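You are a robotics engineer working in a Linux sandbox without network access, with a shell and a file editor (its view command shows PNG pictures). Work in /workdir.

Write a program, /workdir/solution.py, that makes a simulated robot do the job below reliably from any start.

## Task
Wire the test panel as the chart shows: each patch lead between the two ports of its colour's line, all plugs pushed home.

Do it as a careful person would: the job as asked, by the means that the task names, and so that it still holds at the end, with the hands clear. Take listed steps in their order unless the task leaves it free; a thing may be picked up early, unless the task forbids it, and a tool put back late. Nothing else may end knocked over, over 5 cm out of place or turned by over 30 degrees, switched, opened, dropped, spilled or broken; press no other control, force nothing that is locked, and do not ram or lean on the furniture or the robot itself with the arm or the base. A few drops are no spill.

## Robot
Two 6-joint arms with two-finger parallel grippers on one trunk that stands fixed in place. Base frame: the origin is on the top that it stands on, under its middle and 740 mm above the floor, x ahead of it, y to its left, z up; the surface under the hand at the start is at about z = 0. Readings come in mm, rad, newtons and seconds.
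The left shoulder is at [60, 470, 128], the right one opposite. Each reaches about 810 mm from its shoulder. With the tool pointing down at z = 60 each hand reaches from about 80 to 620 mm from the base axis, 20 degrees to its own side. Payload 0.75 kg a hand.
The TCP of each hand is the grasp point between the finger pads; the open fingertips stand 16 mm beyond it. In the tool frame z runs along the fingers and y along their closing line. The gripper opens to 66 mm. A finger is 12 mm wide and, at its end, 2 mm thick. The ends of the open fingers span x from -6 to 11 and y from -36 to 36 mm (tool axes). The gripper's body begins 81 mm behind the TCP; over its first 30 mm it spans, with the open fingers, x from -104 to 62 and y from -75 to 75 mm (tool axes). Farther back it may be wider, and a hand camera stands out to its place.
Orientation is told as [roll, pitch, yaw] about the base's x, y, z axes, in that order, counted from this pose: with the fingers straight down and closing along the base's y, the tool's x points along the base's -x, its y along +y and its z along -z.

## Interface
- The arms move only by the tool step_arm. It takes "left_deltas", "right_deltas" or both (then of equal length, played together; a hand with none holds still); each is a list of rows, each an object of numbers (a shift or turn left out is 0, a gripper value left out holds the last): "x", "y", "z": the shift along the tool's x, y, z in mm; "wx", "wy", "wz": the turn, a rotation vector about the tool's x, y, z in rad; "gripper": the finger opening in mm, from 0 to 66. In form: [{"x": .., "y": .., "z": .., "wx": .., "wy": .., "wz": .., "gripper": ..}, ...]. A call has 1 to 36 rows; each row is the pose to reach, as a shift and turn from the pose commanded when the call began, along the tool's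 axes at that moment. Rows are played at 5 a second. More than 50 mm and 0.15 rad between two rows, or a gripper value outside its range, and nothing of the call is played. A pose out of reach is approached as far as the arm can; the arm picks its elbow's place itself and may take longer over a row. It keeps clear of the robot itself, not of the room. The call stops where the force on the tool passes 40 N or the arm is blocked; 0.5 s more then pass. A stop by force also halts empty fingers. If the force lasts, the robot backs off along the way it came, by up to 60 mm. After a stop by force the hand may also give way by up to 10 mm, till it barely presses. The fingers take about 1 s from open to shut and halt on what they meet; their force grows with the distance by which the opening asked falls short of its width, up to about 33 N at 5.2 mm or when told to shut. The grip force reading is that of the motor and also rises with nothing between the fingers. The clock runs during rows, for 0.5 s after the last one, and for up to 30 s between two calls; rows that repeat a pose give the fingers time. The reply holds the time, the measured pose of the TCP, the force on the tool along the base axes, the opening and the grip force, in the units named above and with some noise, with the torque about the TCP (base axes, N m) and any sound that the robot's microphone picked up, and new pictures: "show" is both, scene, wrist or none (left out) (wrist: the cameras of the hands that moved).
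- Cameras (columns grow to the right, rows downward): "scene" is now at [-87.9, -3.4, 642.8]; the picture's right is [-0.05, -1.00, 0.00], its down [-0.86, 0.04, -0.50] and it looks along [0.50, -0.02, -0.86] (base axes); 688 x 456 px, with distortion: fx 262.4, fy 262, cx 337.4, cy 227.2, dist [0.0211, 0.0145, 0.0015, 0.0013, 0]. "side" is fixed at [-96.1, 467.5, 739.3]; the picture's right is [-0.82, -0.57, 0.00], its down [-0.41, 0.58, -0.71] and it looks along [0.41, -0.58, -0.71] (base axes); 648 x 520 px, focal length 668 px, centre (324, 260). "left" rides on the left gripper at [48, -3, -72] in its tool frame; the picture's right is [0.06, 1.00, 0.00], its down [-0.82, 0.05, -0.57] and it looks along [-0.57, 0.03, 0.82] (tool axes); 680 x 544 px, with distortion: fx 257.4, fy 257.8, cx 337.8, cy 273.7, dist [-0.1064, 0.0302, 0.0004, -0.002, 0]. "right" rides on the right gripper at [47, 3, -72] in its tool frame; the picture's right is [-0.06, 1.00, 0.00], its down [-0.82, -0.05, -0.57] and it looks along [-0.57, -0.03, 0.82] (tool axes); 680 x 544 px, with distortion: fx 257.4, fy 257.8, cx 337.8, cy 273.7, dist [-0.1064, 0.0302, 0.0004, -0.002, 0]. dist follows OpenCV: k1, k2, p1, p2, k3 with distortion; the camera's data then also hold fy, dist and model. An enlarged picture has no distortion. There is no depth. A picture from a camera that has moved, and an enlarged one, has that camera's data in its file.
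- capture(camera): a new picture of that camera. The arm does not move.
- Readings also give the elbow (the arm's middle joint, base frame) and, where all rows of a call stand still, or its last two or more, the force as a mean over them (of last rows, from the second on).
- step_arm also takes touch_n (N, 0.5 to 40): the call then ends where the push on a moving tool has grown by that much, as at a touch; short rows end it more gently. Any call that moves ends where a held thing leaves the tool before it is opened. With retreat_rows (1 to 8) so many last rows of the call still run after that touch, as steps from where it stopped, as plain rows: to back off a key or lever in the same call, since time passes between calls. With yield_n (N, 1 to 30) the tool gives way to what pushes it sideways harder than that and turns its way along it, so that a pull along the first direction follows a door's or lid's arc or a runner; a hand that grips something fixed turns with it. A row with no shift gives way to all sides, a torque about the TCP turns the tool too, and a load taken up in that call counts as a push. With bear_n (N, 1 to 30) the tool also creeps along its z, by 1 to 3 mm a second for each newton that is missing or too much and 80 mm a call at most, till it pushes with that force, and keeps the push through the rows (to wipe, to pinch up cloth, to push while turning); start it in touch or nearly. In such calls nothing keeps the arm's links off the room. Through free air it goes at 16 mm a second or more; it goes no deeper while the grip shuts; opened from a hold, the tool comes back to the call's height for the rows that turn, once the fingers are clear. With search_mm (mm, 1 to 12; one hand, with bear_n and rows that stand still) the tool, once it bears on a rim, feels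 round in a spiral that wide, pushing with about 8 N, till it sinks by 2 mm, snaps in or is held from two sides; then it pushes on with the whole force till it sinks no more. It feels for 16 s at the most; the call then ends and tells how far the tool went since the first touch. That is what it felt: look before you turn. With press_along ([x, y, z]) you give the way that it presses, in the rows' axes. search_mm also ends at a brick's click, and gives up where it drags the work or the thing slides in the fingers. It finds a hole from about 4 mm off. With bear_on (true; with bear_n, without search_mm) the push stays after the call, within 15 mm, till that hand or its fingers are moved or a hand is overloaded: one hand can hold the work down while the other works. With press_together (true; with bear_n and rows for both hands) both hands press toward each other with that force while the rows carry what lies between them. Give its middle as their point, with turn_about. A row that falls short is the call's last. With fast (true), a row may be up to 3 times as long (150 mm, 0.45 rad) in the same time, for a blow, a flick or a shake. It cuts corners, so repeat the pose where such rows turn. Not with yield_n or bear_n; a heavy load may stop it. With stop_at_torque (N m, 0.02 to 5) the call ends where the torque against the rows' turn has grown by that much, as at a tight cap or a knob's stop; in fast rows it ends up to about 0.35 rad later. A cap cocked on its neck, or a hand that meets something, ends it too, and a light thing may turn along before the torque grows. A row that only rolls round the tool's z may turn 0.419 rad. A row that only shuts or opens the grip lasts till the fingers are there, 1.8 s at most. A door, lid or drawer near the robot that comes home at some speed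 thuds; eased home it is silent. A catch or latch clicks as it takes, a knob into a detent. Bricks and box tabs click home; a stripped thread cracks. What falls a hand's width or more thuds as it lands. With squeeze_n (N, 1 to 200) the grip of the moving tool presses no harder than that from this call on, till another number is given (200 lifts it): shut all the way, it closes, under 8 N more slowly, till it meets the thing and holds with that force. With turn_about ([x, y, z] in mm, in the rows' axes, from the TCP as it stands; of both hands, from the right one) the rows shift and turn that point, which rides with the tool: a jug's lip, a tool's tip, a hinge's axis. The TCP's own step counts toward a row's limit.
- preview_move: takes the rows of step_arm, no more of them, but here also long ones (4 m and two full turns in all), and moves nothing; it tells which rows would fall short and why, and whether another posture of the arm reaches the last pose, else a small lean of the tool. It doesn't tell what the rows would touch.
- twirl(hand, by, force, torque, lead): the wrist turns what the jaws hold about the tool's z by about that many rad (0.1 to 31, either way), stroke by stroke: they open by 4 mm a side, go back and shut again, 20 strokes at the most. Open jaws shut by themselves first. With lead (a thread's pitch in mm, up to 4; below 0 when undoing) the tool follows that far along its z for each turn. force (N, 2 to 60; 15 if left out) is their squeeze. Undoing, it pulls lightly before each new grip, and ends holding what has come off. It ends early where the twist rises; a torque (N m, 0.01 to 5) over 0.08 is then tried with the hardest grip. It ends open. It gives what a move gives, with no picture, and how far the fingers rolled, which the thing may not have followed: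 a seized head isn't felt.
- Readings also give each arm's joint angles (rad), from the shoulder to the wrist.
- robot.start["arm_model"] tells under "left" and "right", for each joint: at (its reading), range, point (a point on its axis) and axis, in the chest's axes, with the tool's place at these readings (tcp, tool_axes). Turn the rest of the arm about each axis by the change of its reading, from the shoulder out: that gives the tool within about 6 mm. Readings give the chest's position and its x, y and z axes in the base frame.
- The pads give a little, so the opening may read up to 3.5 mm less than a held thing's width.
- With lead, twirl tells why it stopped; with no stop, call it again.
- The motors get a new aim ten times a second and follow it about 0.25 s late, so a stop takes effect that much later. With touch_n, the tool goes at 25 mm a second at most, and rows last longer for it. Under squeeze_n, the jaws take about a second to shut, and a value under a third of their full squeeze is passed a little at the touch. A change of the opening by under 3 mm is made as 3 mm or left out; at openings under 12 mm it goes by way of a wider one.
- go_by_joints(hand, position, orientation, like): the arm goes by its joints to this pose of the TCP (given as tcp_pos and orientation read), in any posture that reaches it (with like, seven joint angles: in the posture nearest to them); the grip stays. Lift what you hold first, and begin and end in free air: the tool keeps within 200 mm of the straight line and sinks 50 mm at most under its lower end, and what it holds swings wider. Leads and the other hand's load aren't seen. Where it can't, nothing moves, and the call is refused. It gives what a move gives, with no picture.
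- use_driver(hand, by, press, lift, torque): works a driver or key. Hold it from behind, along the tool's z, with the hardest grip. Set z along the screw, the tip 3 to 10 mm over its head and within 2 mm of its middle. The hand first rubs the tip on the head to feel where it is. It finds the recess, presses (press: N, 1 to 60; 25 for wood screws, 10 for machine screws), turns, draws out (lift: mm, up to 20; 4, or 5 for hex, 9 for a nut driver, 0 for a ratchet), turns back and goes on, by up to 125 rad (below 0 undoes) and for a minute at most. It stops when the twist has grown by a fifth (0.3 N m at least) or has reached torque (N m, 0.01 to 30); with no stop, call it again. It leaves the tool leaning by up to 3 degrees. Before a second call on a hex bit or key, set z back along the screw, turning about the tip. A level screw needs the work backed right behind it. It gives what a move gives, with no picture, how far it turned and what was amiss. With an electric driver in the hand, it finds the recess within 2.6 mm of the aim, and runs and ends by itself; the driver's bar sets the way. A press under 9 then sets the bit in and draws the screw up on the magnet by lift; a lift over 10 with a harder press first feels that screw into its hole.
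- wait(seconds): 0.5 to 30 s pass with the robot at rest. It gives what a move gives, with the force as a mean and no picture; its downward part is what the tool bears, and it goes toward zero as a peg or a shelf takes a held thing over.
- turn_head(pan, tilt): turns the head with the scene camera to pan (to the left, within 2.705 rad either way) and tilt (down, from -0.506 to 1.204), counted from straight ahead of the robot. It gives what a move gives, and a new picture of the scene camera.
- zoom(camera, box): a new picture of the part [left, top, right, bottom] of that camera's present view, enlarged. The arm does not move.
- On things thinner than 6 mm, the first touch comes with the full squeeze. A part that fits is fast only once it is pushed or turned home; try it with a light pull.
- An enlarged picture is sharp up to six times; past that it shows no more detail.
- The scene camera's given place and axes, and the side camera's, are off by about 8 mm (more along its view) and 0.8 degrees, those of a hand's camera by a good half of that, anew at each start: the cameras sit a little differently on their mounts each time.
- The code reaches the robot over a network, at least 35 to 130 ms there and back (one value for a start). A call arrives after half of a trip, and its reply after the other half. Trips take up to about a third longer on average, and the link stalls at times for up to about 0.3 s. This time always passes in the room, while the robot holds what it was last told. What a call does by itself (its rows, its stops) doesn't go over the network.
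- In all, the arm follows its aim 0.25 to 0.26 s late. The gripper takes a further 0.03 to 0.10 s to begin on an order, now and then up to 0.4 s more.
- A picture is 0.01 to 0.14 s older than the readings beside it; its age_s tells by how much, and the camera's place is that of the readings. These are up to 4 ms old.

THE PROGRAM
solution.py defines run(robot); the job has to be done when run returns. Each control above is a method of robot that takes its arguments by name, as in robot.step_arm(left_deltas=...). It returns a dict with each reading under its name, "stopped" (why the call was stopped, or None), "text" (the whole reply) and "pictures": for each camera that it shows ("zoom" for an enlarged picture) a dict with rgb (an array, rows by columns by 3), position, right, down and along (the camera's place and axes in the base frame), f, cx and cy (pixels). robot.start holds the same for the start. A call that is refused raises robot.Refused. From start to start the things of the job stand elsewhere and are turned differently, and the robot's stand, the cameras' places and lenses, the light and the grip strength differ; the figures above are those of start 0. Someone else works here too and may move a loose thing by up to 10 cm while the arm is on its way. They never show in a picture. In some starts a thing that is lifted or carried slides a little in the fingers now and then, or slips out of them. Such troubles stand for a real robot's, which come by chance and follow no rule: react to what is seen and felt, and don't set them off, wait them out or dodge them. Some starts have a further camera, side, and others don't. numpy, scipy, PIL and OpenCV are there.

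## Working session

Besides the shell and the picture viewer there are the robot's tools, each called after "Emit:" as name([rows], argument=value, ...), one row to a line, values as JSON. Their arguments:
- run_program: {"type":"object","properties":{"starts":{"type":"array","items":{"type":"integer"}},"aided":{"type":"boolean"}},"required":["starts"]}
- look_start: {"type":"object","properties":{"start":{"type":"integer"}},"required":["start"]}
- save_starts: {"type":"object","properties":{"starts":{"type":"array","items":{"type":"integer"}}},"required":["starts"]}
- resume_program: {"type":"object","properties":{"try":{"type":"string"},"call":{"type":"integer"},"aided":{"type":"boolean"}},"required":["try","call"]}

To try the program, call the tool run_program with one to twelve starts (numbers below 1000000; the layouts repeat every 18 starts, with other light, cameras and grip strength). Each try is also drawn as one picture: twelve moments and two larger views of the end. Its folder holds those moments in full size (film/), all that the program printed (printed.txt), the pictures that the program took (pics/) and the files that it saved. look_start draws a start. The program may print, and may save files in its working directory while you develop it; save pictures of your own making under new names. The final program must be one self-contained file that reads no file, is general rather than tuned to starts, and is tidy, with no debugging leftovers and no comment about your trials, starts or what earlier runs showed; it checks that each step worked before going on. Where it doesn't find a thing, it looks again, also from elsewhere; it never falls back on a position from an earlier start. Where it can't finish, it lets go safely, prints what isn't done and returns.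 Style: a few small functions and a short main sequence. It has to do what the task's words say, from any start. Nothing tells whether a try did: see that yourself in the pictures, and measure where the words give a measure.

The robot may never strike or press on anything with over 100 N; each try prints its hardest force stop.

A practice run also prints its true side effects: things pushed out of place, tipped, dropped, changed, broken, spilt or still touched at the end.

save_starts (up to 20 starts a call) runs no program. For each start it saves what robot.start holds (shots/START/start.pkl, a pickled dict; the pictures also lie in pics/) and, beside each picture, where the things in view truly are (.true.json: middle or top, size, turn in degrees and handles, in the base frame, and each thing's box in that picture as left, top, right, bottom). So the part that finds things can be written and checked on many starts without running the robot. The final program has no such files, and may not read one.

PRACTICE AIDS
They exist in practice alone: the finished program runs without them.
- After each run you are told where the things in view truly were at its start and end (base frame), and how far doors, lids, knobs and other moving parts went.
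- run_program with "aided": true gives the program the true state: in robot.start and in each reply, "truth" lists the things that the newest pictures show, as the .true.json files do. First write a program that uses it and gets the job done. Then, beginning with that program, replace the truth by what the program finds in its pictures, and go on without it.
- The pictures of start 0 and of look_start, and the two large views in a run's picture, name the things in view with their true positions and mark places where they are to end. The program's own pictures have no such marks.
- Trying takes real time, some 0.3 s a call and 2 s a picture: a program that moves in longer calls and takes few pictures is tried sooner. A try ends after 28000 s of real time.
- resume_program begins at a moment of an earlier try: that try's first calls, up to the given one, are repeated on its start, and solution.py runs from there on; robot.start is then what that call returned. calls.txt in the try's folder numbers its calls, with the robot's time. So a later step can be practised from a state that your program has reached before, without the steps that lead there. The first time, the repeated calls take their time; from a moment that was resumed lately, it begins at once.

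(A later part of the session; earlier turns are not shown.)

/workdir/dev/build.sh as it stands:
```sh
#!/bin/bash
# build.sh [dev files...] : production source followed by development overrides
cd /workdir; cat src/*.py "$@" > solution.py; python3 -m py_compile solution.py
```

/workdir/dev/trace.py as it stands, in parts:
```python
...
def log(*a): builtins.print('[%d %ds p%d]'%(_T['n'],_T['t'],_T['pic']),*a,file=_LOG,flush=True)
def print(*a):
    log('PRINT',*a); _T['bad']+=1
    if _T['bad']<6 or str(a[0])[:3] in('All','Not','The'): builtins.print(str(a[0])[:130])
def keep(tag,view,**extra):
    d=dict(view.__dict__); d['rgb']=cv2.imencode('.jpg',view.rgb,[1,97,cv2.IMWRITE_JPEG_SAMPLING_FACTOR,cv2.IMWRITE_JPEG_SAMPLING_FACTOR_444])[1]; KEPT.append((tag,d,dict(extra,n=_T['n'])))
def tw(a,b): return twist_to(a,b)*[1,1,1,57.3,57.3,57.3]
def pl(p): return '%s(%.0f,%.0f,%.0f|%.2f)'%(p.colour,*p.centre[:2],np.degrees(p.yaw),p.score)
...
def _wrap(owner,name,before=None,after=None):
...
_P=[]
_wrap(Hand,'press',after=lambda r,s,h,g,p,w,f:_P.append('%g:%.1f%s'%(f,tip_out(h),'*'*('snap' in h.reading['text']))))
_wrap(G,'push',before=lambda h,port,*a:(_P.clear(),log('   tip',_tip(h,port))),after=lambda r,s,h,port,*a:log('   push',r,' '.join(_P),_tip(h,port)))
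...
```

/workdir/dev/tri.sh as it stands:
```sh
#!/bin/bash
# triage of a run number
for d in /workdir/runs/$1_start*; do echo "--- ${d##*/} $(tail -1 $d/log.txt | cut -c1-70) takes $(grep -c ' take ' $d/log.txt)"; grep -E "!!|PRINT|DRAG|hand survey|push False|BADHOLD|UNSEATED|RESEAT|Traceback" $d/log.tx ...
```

Emit:
run_program(starts=[62,63,65,70,72,74,59,75])

```text
start 62: the program ran to its end; ended at 3468 s after 2452 calls; force stops 0; side effects: none; picture: runs/022_start62/film.png
truly, at the start (base frame, mm): red patch lead middle [198.0, -31.0, 3.0]; red panel plug middle [297.0, -18.0, 7.0], turned -97.0 degrees; red panel plug middle [291.0, -66.0, 7.0], turned -97.0 degrees; yellow patch lead middle [250.0, 251.0, 3.0]; yellow panel plug middle [349.0, 242.0, 7.0], turned -109.0 degrees; yellow panel plug middle [334.0, 196.0, 7.0], turned -109.0 degrees; green patch lead middle [244.0, 55.0, 3.0]; green panel plug middle [342.0, 72.0, 7.0], turned -94.0 degrees; green panel plug middle [339.0, 24.0, 7.0], turned -94.0 degrees; blue patch lead middle [187.0, -291.0, 3.0]; blue panel plug middle [276.0, -247.0, 7.0], turned -78.0 degrees; blue panel plug middle [286.0, -293.0, 7.0], turned -78.0 degrees; white patch lead middle [234.0, 141.0, 3.0]; white panel plug middle [332.0, 154.0, 7.0], turned -96.0 degrees; white panel plug middle [326.0, 106.0, 7.0], turned -96.0 degrees; black patch lead middle [199.0, -139.0, 3.0]
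truly, at the end (base frame, mm): red patch lead middle [198.0, -31.0, 3.0]; red panel plug middle [297.0, -18.0, 7.0], turned -97.0 degrees; red panel plug middle [291.0, -66.0, 7.0], turned -97.0 degrees; yellow patch lead middle [250.0, 251.0, 3.0]; yellow panel plug middle [349.0, 242.0, 7.0], turned -109.0 degrees; yellow panel plug middle [334.0, 196.0, 7.0], turned -109.0 degrees; green patch lead middle [244.0, 55.0, 3.0]; green panel plug middle [342.0, 72.0, 7.0], turned -94.0 degrees; green panel plug middle [339.0, 24.0, 7.0], turned -94.0 degrees; blue patch lead middle [187.0, -291.0, 3.0]; blue panel plug middle [276.0, -247.0, 7.0], turned -78.0 degrees; blue panel plug middle [286.0, -293.0, 7.0], turned -78.0 degrees; white patch lead middle [234.0, 141.0, 3.0]; white panel plug middle [332.0, 154.0, 7.0], turned -96.0 degrees; white panel plug middle [326.0, 106.0, 7.0], turned -96.0 degrees; black patch lead middle [199.0, -139.0, 3.0]
set_aside: matmul: Input operand 1 does not have enough dimensions (has 0, gufunc core with signature (n?,k),(k,m?)->(n?,m?) requi
set_aside: matmul: Input operand 1 does not have enough dimensions (has 0, gufunc core with signature (n?,k),(k,m?)->(n?,m?) requi
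set_aside: matmul: Input operand 1 does not have enough dimensions (has 0, gufunc core with signature (n?,k),(k,m?)->(n?,m?) requi
set_aside: matmul: Input operand 1 does not have enough dimensions (has 0, gufunc core with signature (n?,k),(k,m?)->(n?,m?) requi
set_aside: matmul: Input operand 1 does not have enough dimensions (has 0, gufunc core with signature (n?,k),(k,m?)->(n?,m?) requi
Not done: the black plug of port 1, the red plug of port 2, the red plug of port 3, the yellow plug of port 4, the black plug of p

start 63: the program ran to its end; ended at 3388 s after 2451 calls; force stops 0; side effects: none; picture: runs/022_start63/film.png
truly, at the start (base frame, mm): red patch lead middle [196.0, -74.0, 3.0]; red panel plug middle [286.0, -29.0, 7.0], turned -78.0 degrees; red panel plug middle [296.0, -76.0, 7.0], turned -78.0 degrees; yellow patch lead middle [223.0, 192.0, 3.0]; yellow panel plug middle [297.0, 259.0, 7.0], turned -61.0 degrees; yellow panel plug middle [320.0, 217.0, 7.0], turned -61.0 degrees; green patch lead middle [249.0, 31.0, 3.0]; green panel plug middle [343.0, 62.0, 7.0], turned -86.0 degrees; green panel plug middle [347.0, 15.0, 7.0], turned -86.0 degrees; blue patch lead middle [242.0, -285.0, 3.0]; blue panel plug middle [330.0, -239.0, 7.0], turned -76.0 degrees; blue panel plug middle [342.0, -285.0, 7.0], turned -76.0 degrees; white patch lead middle [181.0, 118.0, 3.0]; white panel plug middle [275.0, 149.0, 7.0], turned -86.0 degrees; white panel plug middle [279.0, 101.0, 7.0], turned -86.0 degrees; black patch lead middle [252.0, -174.0, 3.0]
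truly, at the end (base frame, mm): red patch lead middle [196.0, -74.0, 3.0]; red panel plug middle [286.0, -29.0, 7.0], turned -78.0 degrees; red panel plug middle [296.0, -77.0, 7.0], turned -78.0 degrees; yellow patch lead middle [223.0, 192.0, 3.0]; yellow panel plug middle [297.0, 259.0, 7.0], turned -61.0 degrees; yellow panel plug middle [320.0, 217.0, 7.0], turned -61.0 degrees; green patch lead middle [249.0, 31.0, 3.0]; green panel plug middle [343.0, 62.0, 7.0], turned -86.0 degrees; green panel plug middle [347.0, 15.0, 7.0], turned -86.0 degrees; blue patch lead middle [242.0, -285.0, 3.0]; blue panel plug middle [330.0, -239.0, 7.0], turned -76.0 degrees; blue panel plug middle [342.0, -285.0, 7.0], turned -76.0 degrees; white patch lead middle [181.0, 118.0, 3.0]; white panel plug middle [275.0, 149.0, 7.0], turned -86.0 degrees; white panel plug middle [279.0, 101.0, 7.0], turned -86.0 degrees; black patch lead middle [252.0, -174.0, 3.0]
set_aside: matmul: Input operand 1 does not have enough dimensions (has 0, gufunc core with signature (n?,k),(k,m?)->(n?,m?) requi
set_aside: matmul: Input operand 1 does not have enough dimensions (has 0, gufunc core with signature (n?,k),(k,m?)->(n?,m?) requi
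set_aside: matmul: Input operand 1 does not have enough dimensions (has 0, gufunc core with signature (n?,k),(k,m?)->(n?,m?) requi
set_aside: matmul: Input operand 1 does not have enough dimensions (has 0, gufunc core with signature (n?,k),(k,m?)->(n?,m?) requi
set_aside: matmul: Input operand 1 does not have enough dimensions (has 0, gufunc core with signature (n?,k),(k,m?)->(n?,m?) requi
Not done: the black plug of port 1, the red plug of port 2, the red plug of port 3, the yellow plug of port 4, the black plug of p

start 65: the program ran to its end; ended at 3452 s after 2395 calls; force stops 0; side effects: none; picture: runs/022_start65/film.png
truly, at the start (base frame, mm): red patch lead middle [277.0, -96.0, 3.0]; red panel plug middle [355.0, -31.0, 7.0], turned -64.0 degrees; red panel plug middle [374.0, -76.0, 7.0], turned -64.0 degrees; yellow patch lead middle [239.0, 245.0, 3.0]; yellow panel plug middle [338.0, 243.0, 7.0], turned -105.0 degrees; yellow panel plug middle [326.0, 197.0, 7.0], turned -105.0 degrees; green patch lead middle [249.0, 30.0, 3.0]; green panel plug middle [341.0, 67.0, 7.0], turned -81.0 degrees; green panel plug middle [348.0, 20.0, 7.0], turned -81.0 degrees; blue patch lead middle [230.0, -232.0, 3.0]; blue panel plug middle [329.0, -239.0, 7.0], turned -108.0 degrees; blue panel plug middle [315.0, -284.0, 7.0], turned -108.0 degrees; white patch lead middle [260.0, 139.0, 3.0]; white panel plug middle [357.0, 158.0, 7.0], turned -93.0 degrees; white panel plug middle [355.0, 111.0, 7.0], turned -93.0 degrees; black patch lead middle [227.0, -150.0, 4.0]
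truly, at the end (base frame, mm): red patch lead middle [277.0, -95.0, 3.0]; red panel plug middle [354.0, -29.0, 7.0], turned -64.0 degrees; red panel plug middle [374.0, -76.0, 7.0], turned -64.0 degrees; yellow patch lead middle [239.0, 245.0, 3.0]; yellow panel plug middle [338.0, 243.0, 7.0], turned -105.0 degrees; yellow panel plug middle [326.0, 197.0, 7.0], turned -105.0 degrees; green patch lead middle [249.0, 30.0, 3.0]; green panel plug middle [341.0, 67.0, 7.0], turned -81.0 degrees; green panel plug middle [348.0, 20.0, 7.0], turned -81.0 degrees; blue patch lead middle [230.0, -232.0, 3.0]; blue panel plug middle [329.0, -239.0, 7.0], turned -108.0 degrees; blue panel plug middle [315.0, -284.0, 7.0], turned -108.0 degrees; white patch lead middle [260.0, 139.0, 3.0]; white panel plug middle [357.0, 158.0, 7.0], turned -93.0 degrees; white panel plug middle [355.0, 111.0, 7.0], turned -93.0 degrees; black patch lead middle [227.0, -150.0, 4.0]
set_aside: matmul: Input operand 1 does not have enough dimensions (has 0, gufunc core with signature (n?,k),(k,m?)->(n?,m?) requi
set_aside: matmul: Input operand 1 does not have enough dimensions (has 0, gufunc core with signature (n?,k),(k,m?)->(n?,m?) requi
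set_aside: matmul: Input operand 1 does not have enough dimensions (has 0, gufunc core with signature (n?,k),(k,m?)->(n?,m?) requi
set_aside: matmul: Input operand 1 does not have enough dimensions (has 0, gufunc core with signature (n?,k),(k,m?)->(n?,m?) requi
set_aside: matmul: Input operand 1 does not have enough dimensions (has 0, gufunc core with signature (n?,k),(k,m?)->(n?,m?) requi
Not done: the black plug of port 1, the red plug of port 2, the red plug of port 3, the yellow plug of port 4, the black plug of p

start 70: the program ran to its end; ended at 3514 s after 2459 calls; force stops 0; side effects: none; picture: runs/022_start70/film.png
truly, at the start (base frame, mm): red patch lead middle [201.0, -11.0, 3.0]; red panel plug middle [299.0, 8.0, 7.0], turned -93.0 degrees; red panel plug middle [297.0, -40.0, 7.0], turned -93.0 degrees; yellow patch lead middle [196.0, 294.0, 3.0]; yellow panel plug middle [295.0, 295.0, 7.0], turned -103.0 degrees; yellow panel plug middle [284.0, 249.0, 7.0], turned -103.0 degrees; green patch lead middle [246.0, 68.0, 3.0]; green panel plug middle [339.0, 100.0, 7.0], turned -85.0 degrees; green panel plug middle [344.0, 52.0, 7.0], turned -85.0 degrees; blue patch lead middle [231.0, -216.0, 3.0]; blue panel plug middle [330.0, -215.0, 7.0], turned -104.0 degrees; blue panel plug middle [319.0, -262.0, 7.0], turned -104.0 degrees; white patch lead middle [202.0, 198.0, 3.0]; white panel plug middle [301.0, 190.0, 7.0], turned -109.0 degrees; white panel plug middle [286.0, 144.0, 7.0], turned -109.0 degrees; black patch lead middle [221.0, -143.0, 3.0]
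truly, at the end (base frame, mm): red patch lead middle [201.0, -11.0, 3.0]; red panel plug middle [299.0, 8.0, 7.0], turned -93.0 degrees; red panel plug middle [297.0, -40.0, 7.0], turned -93.0 degrees; yellow patch lead middle [196.0, 294.0, 3.0]; yellow panel plug middle [295.0, 295.0, 7.0], turned -103.0 degrees; yellow panel plug middle [284.0, 249.0, 7.0], turned -103.0 degrees; green patch lead middle [246.0, 68.0, 3.0]; green panel plug middle [339.0, 100.0, 7.0], turned -85.0 degrees; green panel plug middle [344.0, 52.0, 7.0], turned -85.0 degrees; blue patch lead middle [231.0, -216.0, 3.0]; blue panel plug middle [330.0, -215.0, 7.0], turned -104.0 degrees; blue panel plug middle [319.0, -262.0, 7.0], turned -104.0 degrees; white patch lead middle [202.0, 198.0, 3.0]; white panel plug middle [301.0, 190.0, 7.0], turned -109.0 degrees; white panel plug middle [286.0, 144.0, 7.0], turned -109.0 degrees; black patch lead middle [221.0, -143.0, 3.0]
set_aside: matmul: Input operand 1 does not have enough dimensions (has 0, gufunc core with signature (n?,k),(k,m?)->(n?,m?) requi
set_aside: matmul: Input operand 1 does not have enough dimensions (has 0, gufunc core with signature (n?,k),(k,m?)->(n?,m?) requi
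set_aside: matmul: Input operand 1 does not have enough dimensions (has 0, gufunc core with signature (n?,k),(k,m?)->(n?,m?) requi
set_aside: matmul: Input operand 1 does not have enough dimensions (has 0, gufunc core with signature (n?,k),(k,m?)->(n?,m?) requi
set_aside: matmul: Input operand 1 does not have enough dimensions (has 0, gufunc core with signature (n?,k),(k,m?)->(n?,m?) requi
Not done: the black plug of port 1, the red plug of port 2, the red plug of port 3, the yellow plug of port 4, the black plug of p

start 72: the program ran to its end; ended at 4034 s after 2645 calls; force stops 0; side effects: none; picture: runs/022_start72/film.png
truly, at the start (base frame, mm): red patch lead middle [216.0, -22.0, 4.0]; red panel plug middle [316.0, -25.0, 6.0], turned -101.0 degrees; red panel plug middle [301.0, -69.0, 7.0], turned -106.0 degrees; yellow patch lead middle [141.0, 160.0, 3.0]; yellow panel plug middle [237.0, 188.0, 7.0], turned -88.0 degrees; yellow panel plug middle [239.0, 139.0, 7.0], turned -89.0 degrees; green patch lead middle [218.0, 36.0, 4.0]; green panel plug middle [313.0, 68.0, 6.0], turned -82.0 degrees; green panel plug middle [315.0, 24.0, 7.0], turned -86.0 degrees; blue patch lead middle [314.0, -284.0, 3.0]; blue panel plug middle [413.0, -282.0, 7.0], turned -103.0 degrees; blue panel plug middle [403.0, -329.0, 7.0], turned -103.0 degrees; white patch lead middle [231.0, 120.0, 3.0]; white panel plug middle [326.0, 150.0, 7.0], turned -87.0 degrees; white panel plug middle [329.0, 102.0, 7.0], turned -86.0 degrees; black patch lead middle [224.0, -145.0, 3.0]
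truly, at the end (base frame, mm): red patch lead middle [216.0, -22.0, 4.0]; red panel plug middle [316.0, -25.0, 6.0], turned -101.0 degrees; red panel plug middle [301.0, -69.0, 7.0], turned -106.0 degrees; yellow patch lead middle [141.0, 160.0, 3.0]; yellow panel plug middle [237.0, 188.0, 7.0], turned -88.0 degrees; yellow panel plug middle [239.0, 139.0, 7.0], turned -89.0 degrees; green patch lead middle [218.0, 36.0, 4.0]; green panel plug middle [313.0, 68.0, 6.0], turned -82.0 degrees; green panel plug middle [315.0, 24.0, 7.0], turned -86.0 degrees; blue patch lead middle [314.0, -284.0, 3.0]; blue panel plug middle [413.0, -282.0, 7.0], turned -103.0 degrees; blue panel plug middle [403.0, -329.0, 7.0], turned -103.0 degrees; white patch lead middle [231.0, 120.0, 3.0]; white panel plug middle [326.0, 150.0, 7.0], turned -87.0 degrees; white panel plug middle [329.0, 102.0, 7.0], turned -86.0 degrees; black patch lead middle [224.0, -145.0, 3.0]
set_aside: matmul: Input operand 1 does not have enough dimensions (has 0, gufunc core with signature (n?,k),(k,m?)->(n?,m?) requi
set_aside: matmul: Input operand 1 does not have enough dimensions (has 0, gufunc core with signature (n?,k),(k,m?)->(n?,m?) requi
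set_aside: matmul: Input operand 1 does not have enough dimensions (has 0, gufunc core with signature (n?,k),(k,m?)->(n?,m?) requi
set_aside: matmul: Input operand 1 does not have enough dimensions (has 0, gufunc core with signature (n?,k),(k,m?)->(n?,m?) requi
set_aside: matmul: Input operand 1 does not have enough dimensions (has 0, gufunc core with signature (n?,k),(k,m?)->(n?,m?) requi
Not done: the black plug of port 1, the red plug of port 2, the red plug of port 3, the yellow plug of port 4, the black plug of p

start 74: the program ran to its end; ended at 3891 s after 2623 calls; force stops 0; side effects: none; picture: runs/022_start74/film.png
truly, at the start (base frame, mm): red patch lead middle [261.0, -4.0, 3.0]; red panel plug middle [358.0, 19.0, 7.0], turned -91.0 degrees; red panel plug middle [357.0, -29.0, 7.0], turned -91.0 degrees; yellow patch lead middle [217.0, 148.0, 4.0]; yellow panel plug middle [311.0, 181.0, 6.0], turned -84.0 degrees; yellow panel plug middle [316.0, 133.0, 6.0], turned -84.0 degrees; green patch lead middle [293.0, 82.0, 3.0]; green panel plug middle [391.0, 99.0, 7.0], turned -94.0 degrees; green panel plug middle [388.0, 51.0, 7.0], turned -94.0 degrees; blue patch lead middle [204.0, -215.0, 3.0]; blue panel plug middle [290.0, -165.0, 7.0], turned -74.0 degrees; blue panel plug middle [303.0, -211.0, 7.0], turned -74.0 degrees; white patch lead middle [292.0, 179.0, 3.0]; white panel plug middle [383.0, 216.0, 7.0], turned -81.0 degrees; white panel plug middle [391.0, 169.0, 7.0], turned -81.0 degrees; black patch lead middle [237.0, -89.0, 3.0]
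truly, at the end (base frame, mm): red patch lead middle [261.0, -4.0, 3.0]; red panel plug middle [358.0, 19.0, 7.0], turned -91.0 degrees; red panel plug middle [357.0, -29.0, 7.0], turned -91.0 degrees; yellow patch lead middle [217.0, 148.0, 4.0]; yellow panel plug middle [311.0, 181.0, 6.0], turned -84.0 degrees; yellow panel plug middle [316.0, 133.0, 6.0], turned -84.0 degrees; green patch lead middle [293.0, 82.0, 3.0]; green panel plug middle [391.0, 99.0, 7.0], turned -94.0 degrees; green panel plug middle [388.0, 51.0, 7.0], turned -94.0 degrees; blue patch lead middle [204.0, -215.0, 3.0]; blue panel plug middle [290.0, -165.0, 7.0], turned -74.0 degrees; blue panel plug middle [303.0, -211.0, 7.0], turned -74.0 degrees; white patch lead middle [292.0, 179.0, 3.0]; white panel plug middle [383.0, 216.0, 7.0], turned -81.0 degrees; white panel plug middle [391.0, 169.0, 7.0], turned -82.0 degrees; black patch lead middle [237.0, -88.0, 3.0]
set_aside: matmul: Input operand 1 does not have enough dimensions (has 0, gufunc core with signature (n?,k),(k,m?)->(n?,m?) requi
set_aside: matmul: Input operand 1 does not have enough dimensions (has 0, gufunc core with signature (n?,k),(k,m?)->(n?,m?) requi
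set_aside: matmul: Input operand 1 does not have enough dimensions (has 0, gufunc core with signature (n?,k),(k,m?)->(n?,m?) requi
set_aside: matmul: Input operand 1 does not have enough dimensions (has 0, gufunc core with signature (n?,k),(k,m?)->(n?,m?) requi
set_aside: matmul: Input operand 1 does not have enough dimensions (has 0, gufunc core with signature (n?,k),(k,m?)->(n?,m?) requi
Not done: the black plug of port 1, the red plug of port 2, the red plug of port 3, the yellow plug of port 4, the black plug of p

start 59: the program ran to its end; ended at 3967 s after 2760 calls; force stops 0; side effects: none; picture: runs/022_start59/film.png
truly, at the start (base frame, mm): red patch lead middle [272.0, -17.0, 3.0]; red panel plug middle [362.0, 25.0, 7.0], turned -79.0 degrees; red panel plug middle [371.0, -22.0, 7.0], turned -79.0 degrees; yellow patch lead middle [299.0, 331.0, 3.0]; yellow panel plug middle [399.0, 328.0, 7.0], turned -105.0 degrees; yellow panel plug middle [386.0, 282.0, 7.0], turned -105.0 degrees; green patch lead middle [288.0, 82.0, 3.0]; green panel plug middle [378.0, 123.0, 7.0], turned -79.0 degrees; green panel plug middle [387.0, 76.0, 7.0], turned -79.0 degrees; blue patch lead middle [284.0, -246.0, 3.0]; blue panel plug middle [364.0, -186.0, 7.0], turned -67.0 degrees; blue panel plug middle [382.0, -231.0, 7.0], turned -67.0 degrees; white patch lead middle [192.0, 147.0, 3.0]; white panel plug middle [291.0, 141.0, 7.0], turned -107.0 degrees; white panel plug middle [277.0, 95.0, 7.0], turned -107.0 degrees; black patch lead middle [201.0, -43.0, 4.0]
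truly, at the end (base frame, mm): red patch lead middle [272.0, -17.0, 3.0]; red panel plug middle [362.0, 25.0, 7.0], turned -80.0 degrees; red panel plug middle [371.0, -23.0, 7.0], turned -77.0 degrees; yellow patch lead middle [299.0, 331.0, 3.0]; yellow panel plug middle [399.0, 328.0, 7.0], turned -105.0 degrees; yellow panel plug middle [386.0, 282.0, 7.0], turned -105.0 degrees; green patch lead middle [290.0, 81.0, 3.0]; green panel plug middle [381.0, 123.0, 7.0], turned -78.0 degrees; green panel plug middle [387.0, 76.0, 7.0], turned -79.0 degrees; blue patch lead middle [284.0, -246.0, 3.0]; blue panel plug middle [364.0, -186.0, 7.0], turned -67.0 degrees; blue panel plug middle [382.0, -231.0, 7.0], turned -67.0 degrees; white patch lead middle [192.0, 146.0, 3.0]; white panel plug middle [291.0, 141.0, 7.0], turned -107.0 degrees; white panel plug middle [277.0, 94.0, 7.0], turned -106.0 degrees; black patch lead middle [201.0, -42.0, 4.0]
set_aside: matmul: Input operand 1 does not have enough dimensions (has 0, gufunc core with signature (n?,k),(k,m?)->(n?,m?) requi
set_aside: matmul: Input operand 1 does not have enough dimensions (has 0, gufunc core with signature (n?,k),(k,m?)->(n?,m?) requi
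set_aside: matmul: Input operand 1 does not have enough dimensions (has 0, gufunc core with signature (n?,k),(k,m?)->(n?,m?) requi
set_aside: matmul: Input operand 1 does not have enough dimensions (has 0, gufunc core with signature (n?,k),(k,m?)->(n?,m?) requi
set_aside: matmul: Input operand 1 does not have enough dimensions (has 0, gufunc core with signature (n?,k),(k,m?)->(n?,m?) requi
Not done: the black plug of port 1, the red plug of port 2, the red plug of port 3, the yellow plug of port 4, the black plug of p

start 75: the program ran to its end; ended at 3399 s after 2421 calls; force stops 0; side effects: none; picture: runs/022_start75/film.png
truly, at the start (base frame, mm): red patch lead middle [223.0, 27.0, 4.0]; red panel plug middle [322.0, 12.0, 7.0], turned -113.0 degrees; red panel plug middle [303.0, -32.0, 7.0], turned -113.0 degrees; yellow patch lead middle [233.0, 307.0, 3.0]; yellow panel plug middle [329.0, 331.0, 7.0], turned -90.0 degrees; yellow panel plug middle [329.0, 283.0, 7.0], turned -90.0 degrees; green patch lead middle [217.0, 66.0, 3.0]; green panel plug middle [308.0, 104.0, 7.0], turned -81.0 degrees; green panel plug middle [316.0, 57.0, 7.0], turned -82.0 degrees; blue patch lead middle [211.0, -167.0, 3.0]; blue panel plug middle [310.0, -158.0, 7.0], turned -99.0 degrees; blue panel plug middle [303.0, -205.0, 7.0], turned -99.0 degrees; white patch lead middle [201.0, 204.0, 3.0]; white panel plug middle [299.0, 193.0, 7.0], turned -110.0 degrees; white panel plug middle [283.0, 148.0, 7.0], turned -110.0 degrees; black patch lead middle [230.0, -103.0, 3.0]
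truly, at the end (base frame, mm): red patch lead middle [223.0, 27.0, 4.0]; red panel plug middle [322.0, 12.0, 7.0], turned -113.0 degrees; red panel plug middle [303.0, -32.0, 7.0], turned -113.0 degrees; yellow patch lead middle [233.0, 307.0, 3.0]; yellow panel plug middle [329.0, 331.0, 7.0], turned -90.0 degrees; yellow panel plug middle [329.0, 283.0, 7.0], turned -90.0 degrees; green patch lead middle [217.0, 66.0, 3.0]; green panel plug middle [308.0, 104.0, 7.0], turned -81.0 degrees; green panel plug middle [316.0, 57.0, 7.0], turned -82.0 degrees; blue patch lead middle [211.0, -167.0, 3.0]; blue panel plug middle [310.0, -158.0, 7.0], turned -99.0 degrees; blue panel plug middle [303.0, -205.0, 7.0], turned -99.0 degrees; white patch lead middle [201.0, 204.0, 3.0]; white panel plug middle [299.0, 193.0, 7.0], turned -110.0 degrees; white panel plug middle [283.0, 148.0, 7.0], turned -110.0 degrees; black patch lead middle [230.0, -103.0, 3.0]
set_aside: matmul: Input operand 1 does not have enough dimensions (has 0, gufunc core with signature (n?,k),(k,m?)->(n?,m?) requi
set_aside: matmul: Input operand 1 does not have enough dimensions (has 0, gufunc core with signature (n?,k),(k,m?)->(n?,m?) requi
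set_aside: matmul: Input operand 1 does not have enough dimensions (has 0, gufunc core with signature (n?,k),(k,m?)->(n?,m?) requi
set_aside: matmul: Input operand 1 does not have enough dimensions (has 0, gufunc core with signature (n?,k),(k,m?)->(n?,m?) requi
set_aside: matmul: Input operand 1 does not have enough dimensions (has 0, gufunc core with signature (n?,k),(k,m?)->(n?,m?) requi
Not done: the black plug of port 1, the red plug of port 2, the red plug of port 3, the yellow plug of port 4, the black plug of p
```

```bash
cd /workdir; sed -n 1,30p runs/022_start62/log.txt | cut -c1-170; for d in runs/022_start*; do grep -h ' down ' $d/log.txt | awk '{print $5,$7,$8,$9,$10,$11}' | sed -n '1p;14p;30p;50p'; done; grep -c '!!' runs/022_start*/log.txt
```

```text
[7 7s p5] panel [396.2 -36.8  42.5] -1.2115126317905482
[8 7s p6] chart ['black', 'red', 'red', 'yellow', 'black', 'white', 'yellow', 'green', 'white', 'blue', 'blue', 'green']
[13 13s p10]     locate True 885 [-1.7  0.5 -1.9  0.1  1.1  0.3]
[16 16s p12]     locate True 383 [-0.1  3.   1.6 -0.3 -0.2  0.5]
[26 24s p19] calibrated left [6.6 1.2 0.7] [-0.2  0.1  0.5  1.3 -0.5 -0.1] [ 1.6 -1.6 -4.  -0.  -0.   0.1]
[28 28s p20] follow [396.9 -36.5] -1.19 423
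[28 28s p20] seated
[33 31s p24]     locate True 1055 [-4.7 -3.7  3.5  0.9  0.5  0.9]
[46 42s p33] calibrated right [-3.3 -1.9  0.2] [-0.3 -0.1 -0.3  0.4 -1.2 -1.1] [-1.9 -5.3 -1.7 -0.1 -0.   0.3]
[48 45s p34] follow [396.8 -36.4] -1.2 418
[48 45s p34] seated
[51 45s p37] == ASIDE red 210.41333584542377 375.0
[51 45s p37]   seen red(298,-19,-7|0.97) red(292,-67,-7|0.97)
[51 45s p37]   take left red(298,-19,-7|0.97) [20.  0.  0.] -2.0
[53 53s p38]    sight red(298,-20,-7|0.95) moved 0.4
[55 55s p39]    sight red(298,-19,-8|0.95) moved 0.2
[58 59s p39]    down left z 1.9 [-3.4  8.2  2. ]
[59 61s p39] PRINT set_aside: matmul: Input operand 1 does not have enough dimensions (has 0, gufunc core with signature (n?,k),(k,m?)->(n?,m?) requires 1)
[62 68s p40] follow [396.8 -36.4] -1.2 414
[62 68s p40] seated
[65 68s p43] == ASIDE red 210.41333584542377 375.0
[65 68s p43]   seen red(298,-19,-7|0.97) red(292,-67,-7|0.97)
[65 68s p43]   take left red(298,-19,-7|0.97) [20.  0.  0.] -7.0
[67 74s p44]    sight red(298,-19,-7|0.95) moved 0.6
[69 75s p45]    sight red(299,-19,-8|0.95) moved 0.2
[72 80s p45]    down left z 1.8 [-3.7  7.2  3.2]
[73 81s p45] PRINT set_aside: matmul: Input operand 1 does not have enough dimensions (has 0, gufunc core with signature (n?,k),(k,m?)->(n?,m?) requires 1)
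[76 88s p46] follow [396.8 -36.4] -1.2 418
[76 88s p46] seated
[79 88s p49] == ASIDE red 210.41333584542377 375.0
left 1.4 [-3.3 1.6 8.4] 
left 1.6 [-2.7 -1.3 13.6] 
right 1.5 [-6.3 -3.9 7.1] 
right 1.7 [-4.6 -9.6 2.1] 
left 1.9 [-3.4 8.2 2. ]
right 1.7 [-5.9 -2.5 10.3] 
right 1.9 [-11. -4.8 21.9] 
left 1.5 [-4.4 1. 10.4] 
right 1.7 [-4.8 -6.7 4.6] 
right 1.7 [-6.4 -0.8 12.7] 
right 1.6 [-11.5 -9.1 13.8] 
left 1.9 [-5.2 0.1 12.2] 
left 2.8 [ 2.9 -5.6 0.1]
right 2.1 [-5.7 -5. 6.7] 
right 1.9 [-11.4 -3.8 15.8] 
left 1.9 [-8.7 5.8 12.1] 
left 1.9 [-3.6 3.6 7.7] 
right 2.1 [-4.7 -4.8 5.3] 
right 2.0 [-9.2 -0.3 19. ]
left 1.7 [-3.6 2.6 2.5] 
left 2.0 [-5.1 7.2 4.1] 
right 1.6 [-3.5 1.2 11.1] 
right 1.5 [-4.5 0.9 12.9] 
left 1.5 [-8.9 3.9 21.3] 
left 2.3 [-3.2 2.5 9.6] 
left 2.0 [-5.7 9.9 6.1] 
right 2.2 [-4.6 -0.6 14.1] 
left 2.3 [-8.3 1. 14.9] 
left 1.8 [-4. 6.4 4.5] 
left 6.9 [-3.2 11.2 0.1] 
right 1.9 [-3.5 -0.8 12.6] 
left 1.3 [-4.6 6.1 6.3] 
runs/022_start59/log.txt:0
runs/022_start62/log.txt:0
runs/022_start63/log.txt:0
runs/022_start65/log.txt:0
runs/022_start70/log.txt:0
runs/022_start72/log.txt:0
runs/022_start74/log.txt:0
runs/022_start75/log.txt:0
```

```bash
cd /workdir; python - <<'EOF'
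s=open('dev/trace.py').read()
s=s.replace("_wrap(Hand,'press',after=lambda r,s,h,g,p,w,f:_P.append(","_wrap(Hand,'press',after=lambda r,s,h,g,p,w,f:h.held is not None and _P.append(")
s=s.replace("""    log('PRINT',*a); _T['bad']+=1
""","""    log('PRINT',*a); _T['bad']+=1
    import sys
    e=sys.exc_info()[1]
    if e is not None and not isinstance(e,Trouble): log(traceback.format_exc()); raise SystemExit('bug: '+repr(e))
""")
open('dev/trace.py','w').write(s)
EOF
dev/build.sh dev/trace.py; rm -rf runs/022_start*/pics runs/022_start*/kept.pkl; df -h /workdir | tail -1
```

```text
/dev/vda        252G  5.1G   77G   7% /
```

Emit:
run_program(starts=[62,74])

```text
start 62: the program ran to its end; ended at 920 s after 787 calls; force stops 0; side effects: none; picture: runs/023_start62/film.png
truly, at the start (base frame, mm): red patch lead middle [198.0, -31.0, 3.0]; red panel plug middle [297.0, -18.0, 7.0], turned -97.0 degrees; red panel plug middle [291.0, -66.0, 7.0], turned -97.0 degrees; yellow patch lead middle [250.0, 251.0, 3.0]; yellow panel plug middle [349.0, 242.0, 7.0], turned -109.0 degrees; yellow panel plug middle [334.0, 196.0, 7.0], turned -109.0 degrees; green patch lead middle [244.0, 55.0, 3.0]; green panel plug middle [342.0, 72.0, 7.0], turned -94.0 degrees; green panel plug middle [339.0, 24.0, 7.0], turned -94.0 degrees; blue patch lead middle [187.0, -291.0, 3.0]; blue panel plug middle [276.0, -247.0, 7.0], turned -78.0 degrees; blue panel plug middle [286.0, -293.0, 7.0], turned -78.0 degrees; white patch lead middle [234.0, 141.0, 3.0]; white panel plug middle [332.0, 154.0, 7.0], turned -96.0 degrees; white panel plug middle [326.0, 106.0, 7.0], turned -96.0 degrees; black patch lead middle [199.0, -139.0, 3.0]
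truly, at the end (base frame, mm): red patch lead middle [292.0, 147.0, 20.0]; red panel plug middle [384.0, 169.0, 42.0], turned -91.0 degrees; red panel plug middle [384.0, 123.0, 42.0], turned -90.0 degrees; yellow patch lead middle [293.0, 11.0, 22.0]; yellow panel plug middle [383.0, 79.0, 42.0], turned -90.0 degrees; yellow panel plug middle [382.0, -57.0, 42.0], turned -91.0 degrees; green patch lead middle [297.0, -193.0, 26.0]; green panel plug middle [381.0, -101.0, 42.0], turned -90.0 degrees; green panel plug middle [380.0, -281.0, 42.0], turned -91.0 degrees; blue patch lead middle [286.0, -216.0, 22.0]; blue panel plug middle [380.0, -191.0, 42.0], turned -91.0 degrees; blue panel plug middle [380.0, -237.0, 42.0], turned -91.0 degrees; white patch lead middle [293.0, -80.0, 22.0]; white panel plug middle [382.0, -11.0, 42.0], turned -91.0 degrees; white panel plug middle [381.0, -147.0, 42.0], turned -91.0 degrees; black patch lead middle [301.0, 123.0, 25.0]
All twelve plugs are home.

start 74: the program ran to its end; ended at 962 s after 785 calls; force stops 0; side effects: none; picture: runs/023_start74/film.png
truly, at the start (base frame, mm): red patch lead middle [261.0, -4.0, 3.0]; red panel plug middle [358.0, 19.0, 7.0], turned -91.0 degrees; red panel plug middle [357.0, -29.0, 7.0], turned -91.0 degrees; yellow patch lead middle [217.0, 148.0, 4.0]; yellow panel plug middle [311.0, 181.0, 6.0], turned -84.0 degrees; yellow panel plug middle [316.0, 133.0, 6.0], turned -84.0 degrees; green patch lead middle [293.0, 82.0, 3.0]; green panel plug middle [391.0, 99.0, 7.0], turned -94.0 degrees; green panel plug middle [388.0, 51.0, 7.0], turned -94.0 degrees; blue patch lead middle [204.0, -215.0, 3.0]; blue panel plug middle [290.0,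 -165.0, 7.0], turned -74.0 degrees; blue panel plug middle [303.0, -211.0, 7.0], turned -74.0 degrees; white patch lead middle [292.0, 179.0, 3.0]; white panel plug middle [383.0, 216.0, 7.0], turned -81.0 degrees; white panel plug middle [391.0, 169.0, 7.0], turned -81.0 degrees; black patch lead middle [237.0, -89.0, 3.0]
truly, at the end (base frame, mm): red patch lead middle [341.0, 217.0, 21.0]; red panel plug middle [434.0, 245.0, 42.0], turned -92.0 degrees; red panel plug middle [433.0, 199.0, 42.0], turned -91.0 degrees; yellow patch lead middle [341.0, 86.0, 22.0]; yellow panel plug middle [431.0, 155.0, 42.0], turned -91.0 degrees; yellow panel plug middle [428.0, 19.0, 42.0], turned -91.0 degrees; green patch lead middle [342.0, -115.0, 27.0]; green panel plug middle [428.0, -25.0, 42.0], turned -91.0 degrees; green panel plug middle [424.0, -205.0, 42.0], turned -92.0 degrees; blue patch lead middle [331.0, -138.0, 22.0]; blue panel plug middle [426.0, -115.0, 42.0], turned -91.0 degrees; blue panel plug middle [425.0, -161.0, 42.0], turned -91.0 degrees; white patch lead middle [340.0, -3.0, 22.0]; white panel plug middle [430.0, 65.0, 42.0], turned -91.0 degrees; white panel plug middle [427.0, -71.0, 42.0], turned -92.0 degrees; black patch lead middle [367.0, 196.0, 33.0]
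All twelve plugs are home.
```

```bash
cd /workdir; dev/tri.sh 023; grep -E "==|down|eased|width|push" runs/023_start74/log.txt | cut -c1-200 | head -80
```

```text
--- 023_start62 [787 918s p281] END real 665 cpu 54 MB 376 takes 17
    final seated 12 max gap 0.9 min score 0.44
--- 023_start74 [785 959s p276] END real 703 cpu 54 MB 365 takes 16
    final seated 12 max gap 1.0 min score 0.43
[51 47s p37] == ASIDE red 292.13042360531955 431.0
[58 61s p39]    down left z 2.2 [-4.1  0.8 12.6]
[59 62s p39]    eased z 2.2 [-1.8  2.1 -2.8]
[62 67s p39]    width 11.6 [-2.8  0.  14.4]
[79 98s p44] == ASIDE red 292.13042360531955 431.0
[79 98s p44] == ASIDE black 292.12906098857036 536.0
[86 111s p46]    down left z 2.4 [-0.1 -5.8 12.1]
[87 112s p46]    eased z 2.5 [ 2.1 -4.3 -1.7]
[90 117s p46]    width 11.8 [-2.1  0.  14.5]
[107 149s p51] == ASIDE black 292.12906098857036 536.0
[107 149s p51] == WIRE blue [10, 9]
[114 162s p53]    down right z 1.9 [-7.7 -3.9 14.7]
[115 163s p53]    eased z 1.9 [ 1.1  0.2 -2.2]
[118 168s p53]    width 11.6 [-3.5 -0.  14.4]
[128 183s p57] == WIRE blue [10, 9]
[135 194s p59]    down right z 1.5 [-2.4  2.4 12. ]
[136 196s p59]    eased z 1.6 [-0.1  0.1 -2. ]
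[139 200s p59]    width 11.6 [-2.3  0.  13.6]
[171 233s p68]    push True 0:0.5 0:-1.5 0:-2.6 0:-3.1 3:-4.6 3:-5.2 6:-6.0 6:-8.5 6:-9.5 6:-9.7 9:-10.2 12:-11.1 12:-13.7* 12:-15.2 12:-15.1 -2:-15.2 [ -0.3  -0.5 -15.2]
[179 240s p73] == WIRE blue [9]
[186 253s p75]    down right z 1.7 [-5.  -9.5  4.9]
[187 254s p75]    eased z 1.9 [ 0.7  0.8 -2.4]
[190 259s p75]    width 11.8 [-0.5 -0.  13.4]
[224 296s p84]    push True 0:1.3 0:-0.5 0:-2.1 0:-2.9 0:-3.1 3:-4.4 3:-4.7 6:-5.7 6:-6.7 6:-8.1 6:-8.6 9:-9.3 9:-9.7 12:-10.0 15:-10.6 18:-14.7* 18:-14.7 -2:-14.8 [  0.1  -0.2 -14.8]
[232 303s p89] == WIRE blue []
[232 303s p89] == WIRE green [11, 7]
[239 317s p91]    down right z 1.7 [ -5.8 -10.6   0.7]
[240 318s p91]    eased z 2.1 [-1.  -1.2 -1.7]
[243 322s p91]    width 11.6 [-2.8  0.  14.3]
[274 356s p100]    push True 0:0.2 0:-0.4 3:-2.9 3:-4.7 3:-5.5 3:-5.8 6:-8.3 6:-9.4 6:-9.7 9:-10.3 12:-10.7 15:-14.1* 15:-15.2 15:-15.2 -2:-15.3 [ -0.   -0.5 -15.3]
[282 362s p105] == WIRE green [7]
[289 375s p107]    down right z 1.7 [-4.6 -8.3  5.2]
[290 376s p107]    eased z 1.9 [-2.  -0.8 -2.7]
[293 381s p107]    width 11.8 [-1.9  0.  13.8]
[323 414s p116]    push True 0:0.5 0:-0.6 0:-1.0 3:-1.5 6:-4.4 6:-7.6 6:-8.6 6:-8.7 9:-9.1 12:-9.4 15:-9.9 18:-14.4* 18:-14.4 -2:-14.4 [  0.4  -0.1 -14.4]
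[332 421s p122] == WIRE green []
[332 421s p122] == ASIDE yellow 220.99533 315.99533
[339 434s p124]    down left z 2.5 [-7.2  0.8 18.1]
[340 436s p124]    eased z 2.3 [ 0.5 -0.5 -1.9]
[343 440s p124]    width 11.8 [-3.3  0.  14.7]
[362 469s p131] == WIRE white [8, 5]
[369 482s p133]    down left z 2.1 [-6.2  5.   5.9]
[370 484s p133]    eased z 2.1 [ 2.7 -3.6 -2.4]
[373 489s p133]    width 11.6 [-2.1 -0.  14.1]
[404 522s p142]    push True 0:0.9 0:0.1 0:-0.6 0:-0.7 3:-1.9 3:-3.1 3:-3.6 6:-6.4 6:-7.3 6:-7.6 9:-8.2 12:-8.6 15:-12.9* 15:-13.0 -2:-13.2 [ -0.6   0.5 -13.2]
[413 530s p148] == WIRE white [5]
[420 544s p150]    down left z 2.3 [-0.3 -2.3  8.6]
[421 545s p150]    eased z 2.5 [ 0.3  1.3 -1.9]
[424 549s p150]    width 11.8 [-1.5 -0.  14.3]
[455 583s p159]    push True 0:1.5 0:0.3 0:-0.5 0:-0.7 3:-2.7 3:-3.8 3:-4.3 6:-7.0 6:-8.6 6:-9.1 9:-9.5 12:-10.0 15:-14.0* 15:-14.1 -2:-14.2 [ -0.7  -0.2 -14.2]
[464 591s p165] == WIRE white []
[464 591s p165] == WIRE yellow [6, 3]
[471 604s p167]    down left z 1.9 [-8.9  1.1 18.1]
[472 605s p167]    eased z 2.2 [-1.3  1.3 -3. ]
[475 610s p167]    width 11.6 [-2.6 -0.  14.3]
[507 644s p176]    push True 0:0.4 0:-1.1 0:-2.6 0:-2.6 3:-4.7 3:-5.6 3:-5.8 6:-8.6 6:-9.3 6:-9.6 9:-10.4 9:-10.5 12:-10.9 15:-15.3* 15:-15.5 -2:-15.6 [ -0.5  -0.9 -15.6]
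[516 652s p182] == WIRE yellow [3]
[523 666s p184]    down left z 2.3 [-1.8 -2.4 16.7]
[524 667s p184]    eased z 2.3 [-0.2  1.4 -2. ]
[527 671s p184]    width 11.8 [-1.6 -0.  14.1]
[561 708s p193]    push True 0:0.9 0:-0.3 0:-1.3 0:-2.6 0:-2.9 3:-3.7 3:-4.3 6:-5.4 6:-5.9 9:-9.5 9:-10.7 9:-10.9 12:-11.1 15:-11.5 18:-11.9 21:-15.7* 21:-15.8 -2:-15.8 [ -0.6  -0.8 -15.8]
[571 716s p200] == WIRE yellow []
[571 716s p200] == WIRE red [2, 1]
[578 728s p202]    down left z 2.8 [-9.3 -2.9 17.5]
[579 730s p202]    eased z 3.1 [ 1.4  0.2 -2.9]
[582 734s p202]    width 11.6 [-2.9  0.  15.4]
[612 766s p211]    push True 0:-0.0 0:-2.1 0:-3.8 0:-4.9 0:-5.3 3:-5.9 6:-8.9 6:-10.2 6:-10.6 9:-10.9 12:-11.4 15:-15.2* 15:-15.8 -2:-15.8 [ -0.7  -1.  -15.8]
[622 773s p218] == WIRE red [1]
[629 786s p220]    down left z 2.6 [-9.  -3.7 18.9]
[630 787s p220]    eased z 2.9 [-1.7  0.4 -3. ]
[633 792s p220]    width 11.8 [-2.2  0.  14.9]
[663 823s p229]    push True 0:0.6 0:-1.3 0:-2.2 0:-2.9 3:-5.0 3:-5.4 6:-8.5 6:-9.8 6:-10.1 9:-10.9 9:-11.1 12:-14.6* 12:-15.0 -2:-15.1 [  0.   -0.5 -15.1]
[673 831s p236] == WIRE red []
[673 831s p236] == WIRE black [4, 0]
[680 845s p238]    down left z 3.1 [-9.8 -4.5 20.6]
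[681 847s p238]    eased z 3.3 [-0.4  0.1 -2.8]
[684 851s p238]    width 11.8 [-2.5 -0.  15.5]
[717 888s p247]    push True 0:0.3 0:-1.3 0:-2.8 0:-3.7 0:-3.8 3:-4.8 3:-5.4 6:-8.5 6:-9.8 6:-10.1 9:-10.5 12:-10.9 15:-11.4 18:-11.9 21:-16.1* 21:-16.1 -2:-16.3 [ -0.5  -1.4 -16.3]
[727 896s p254] == WIRE black [0]
[734 910s p256]    down left z 2.3 [-2.2 -2.6 14.1]
```

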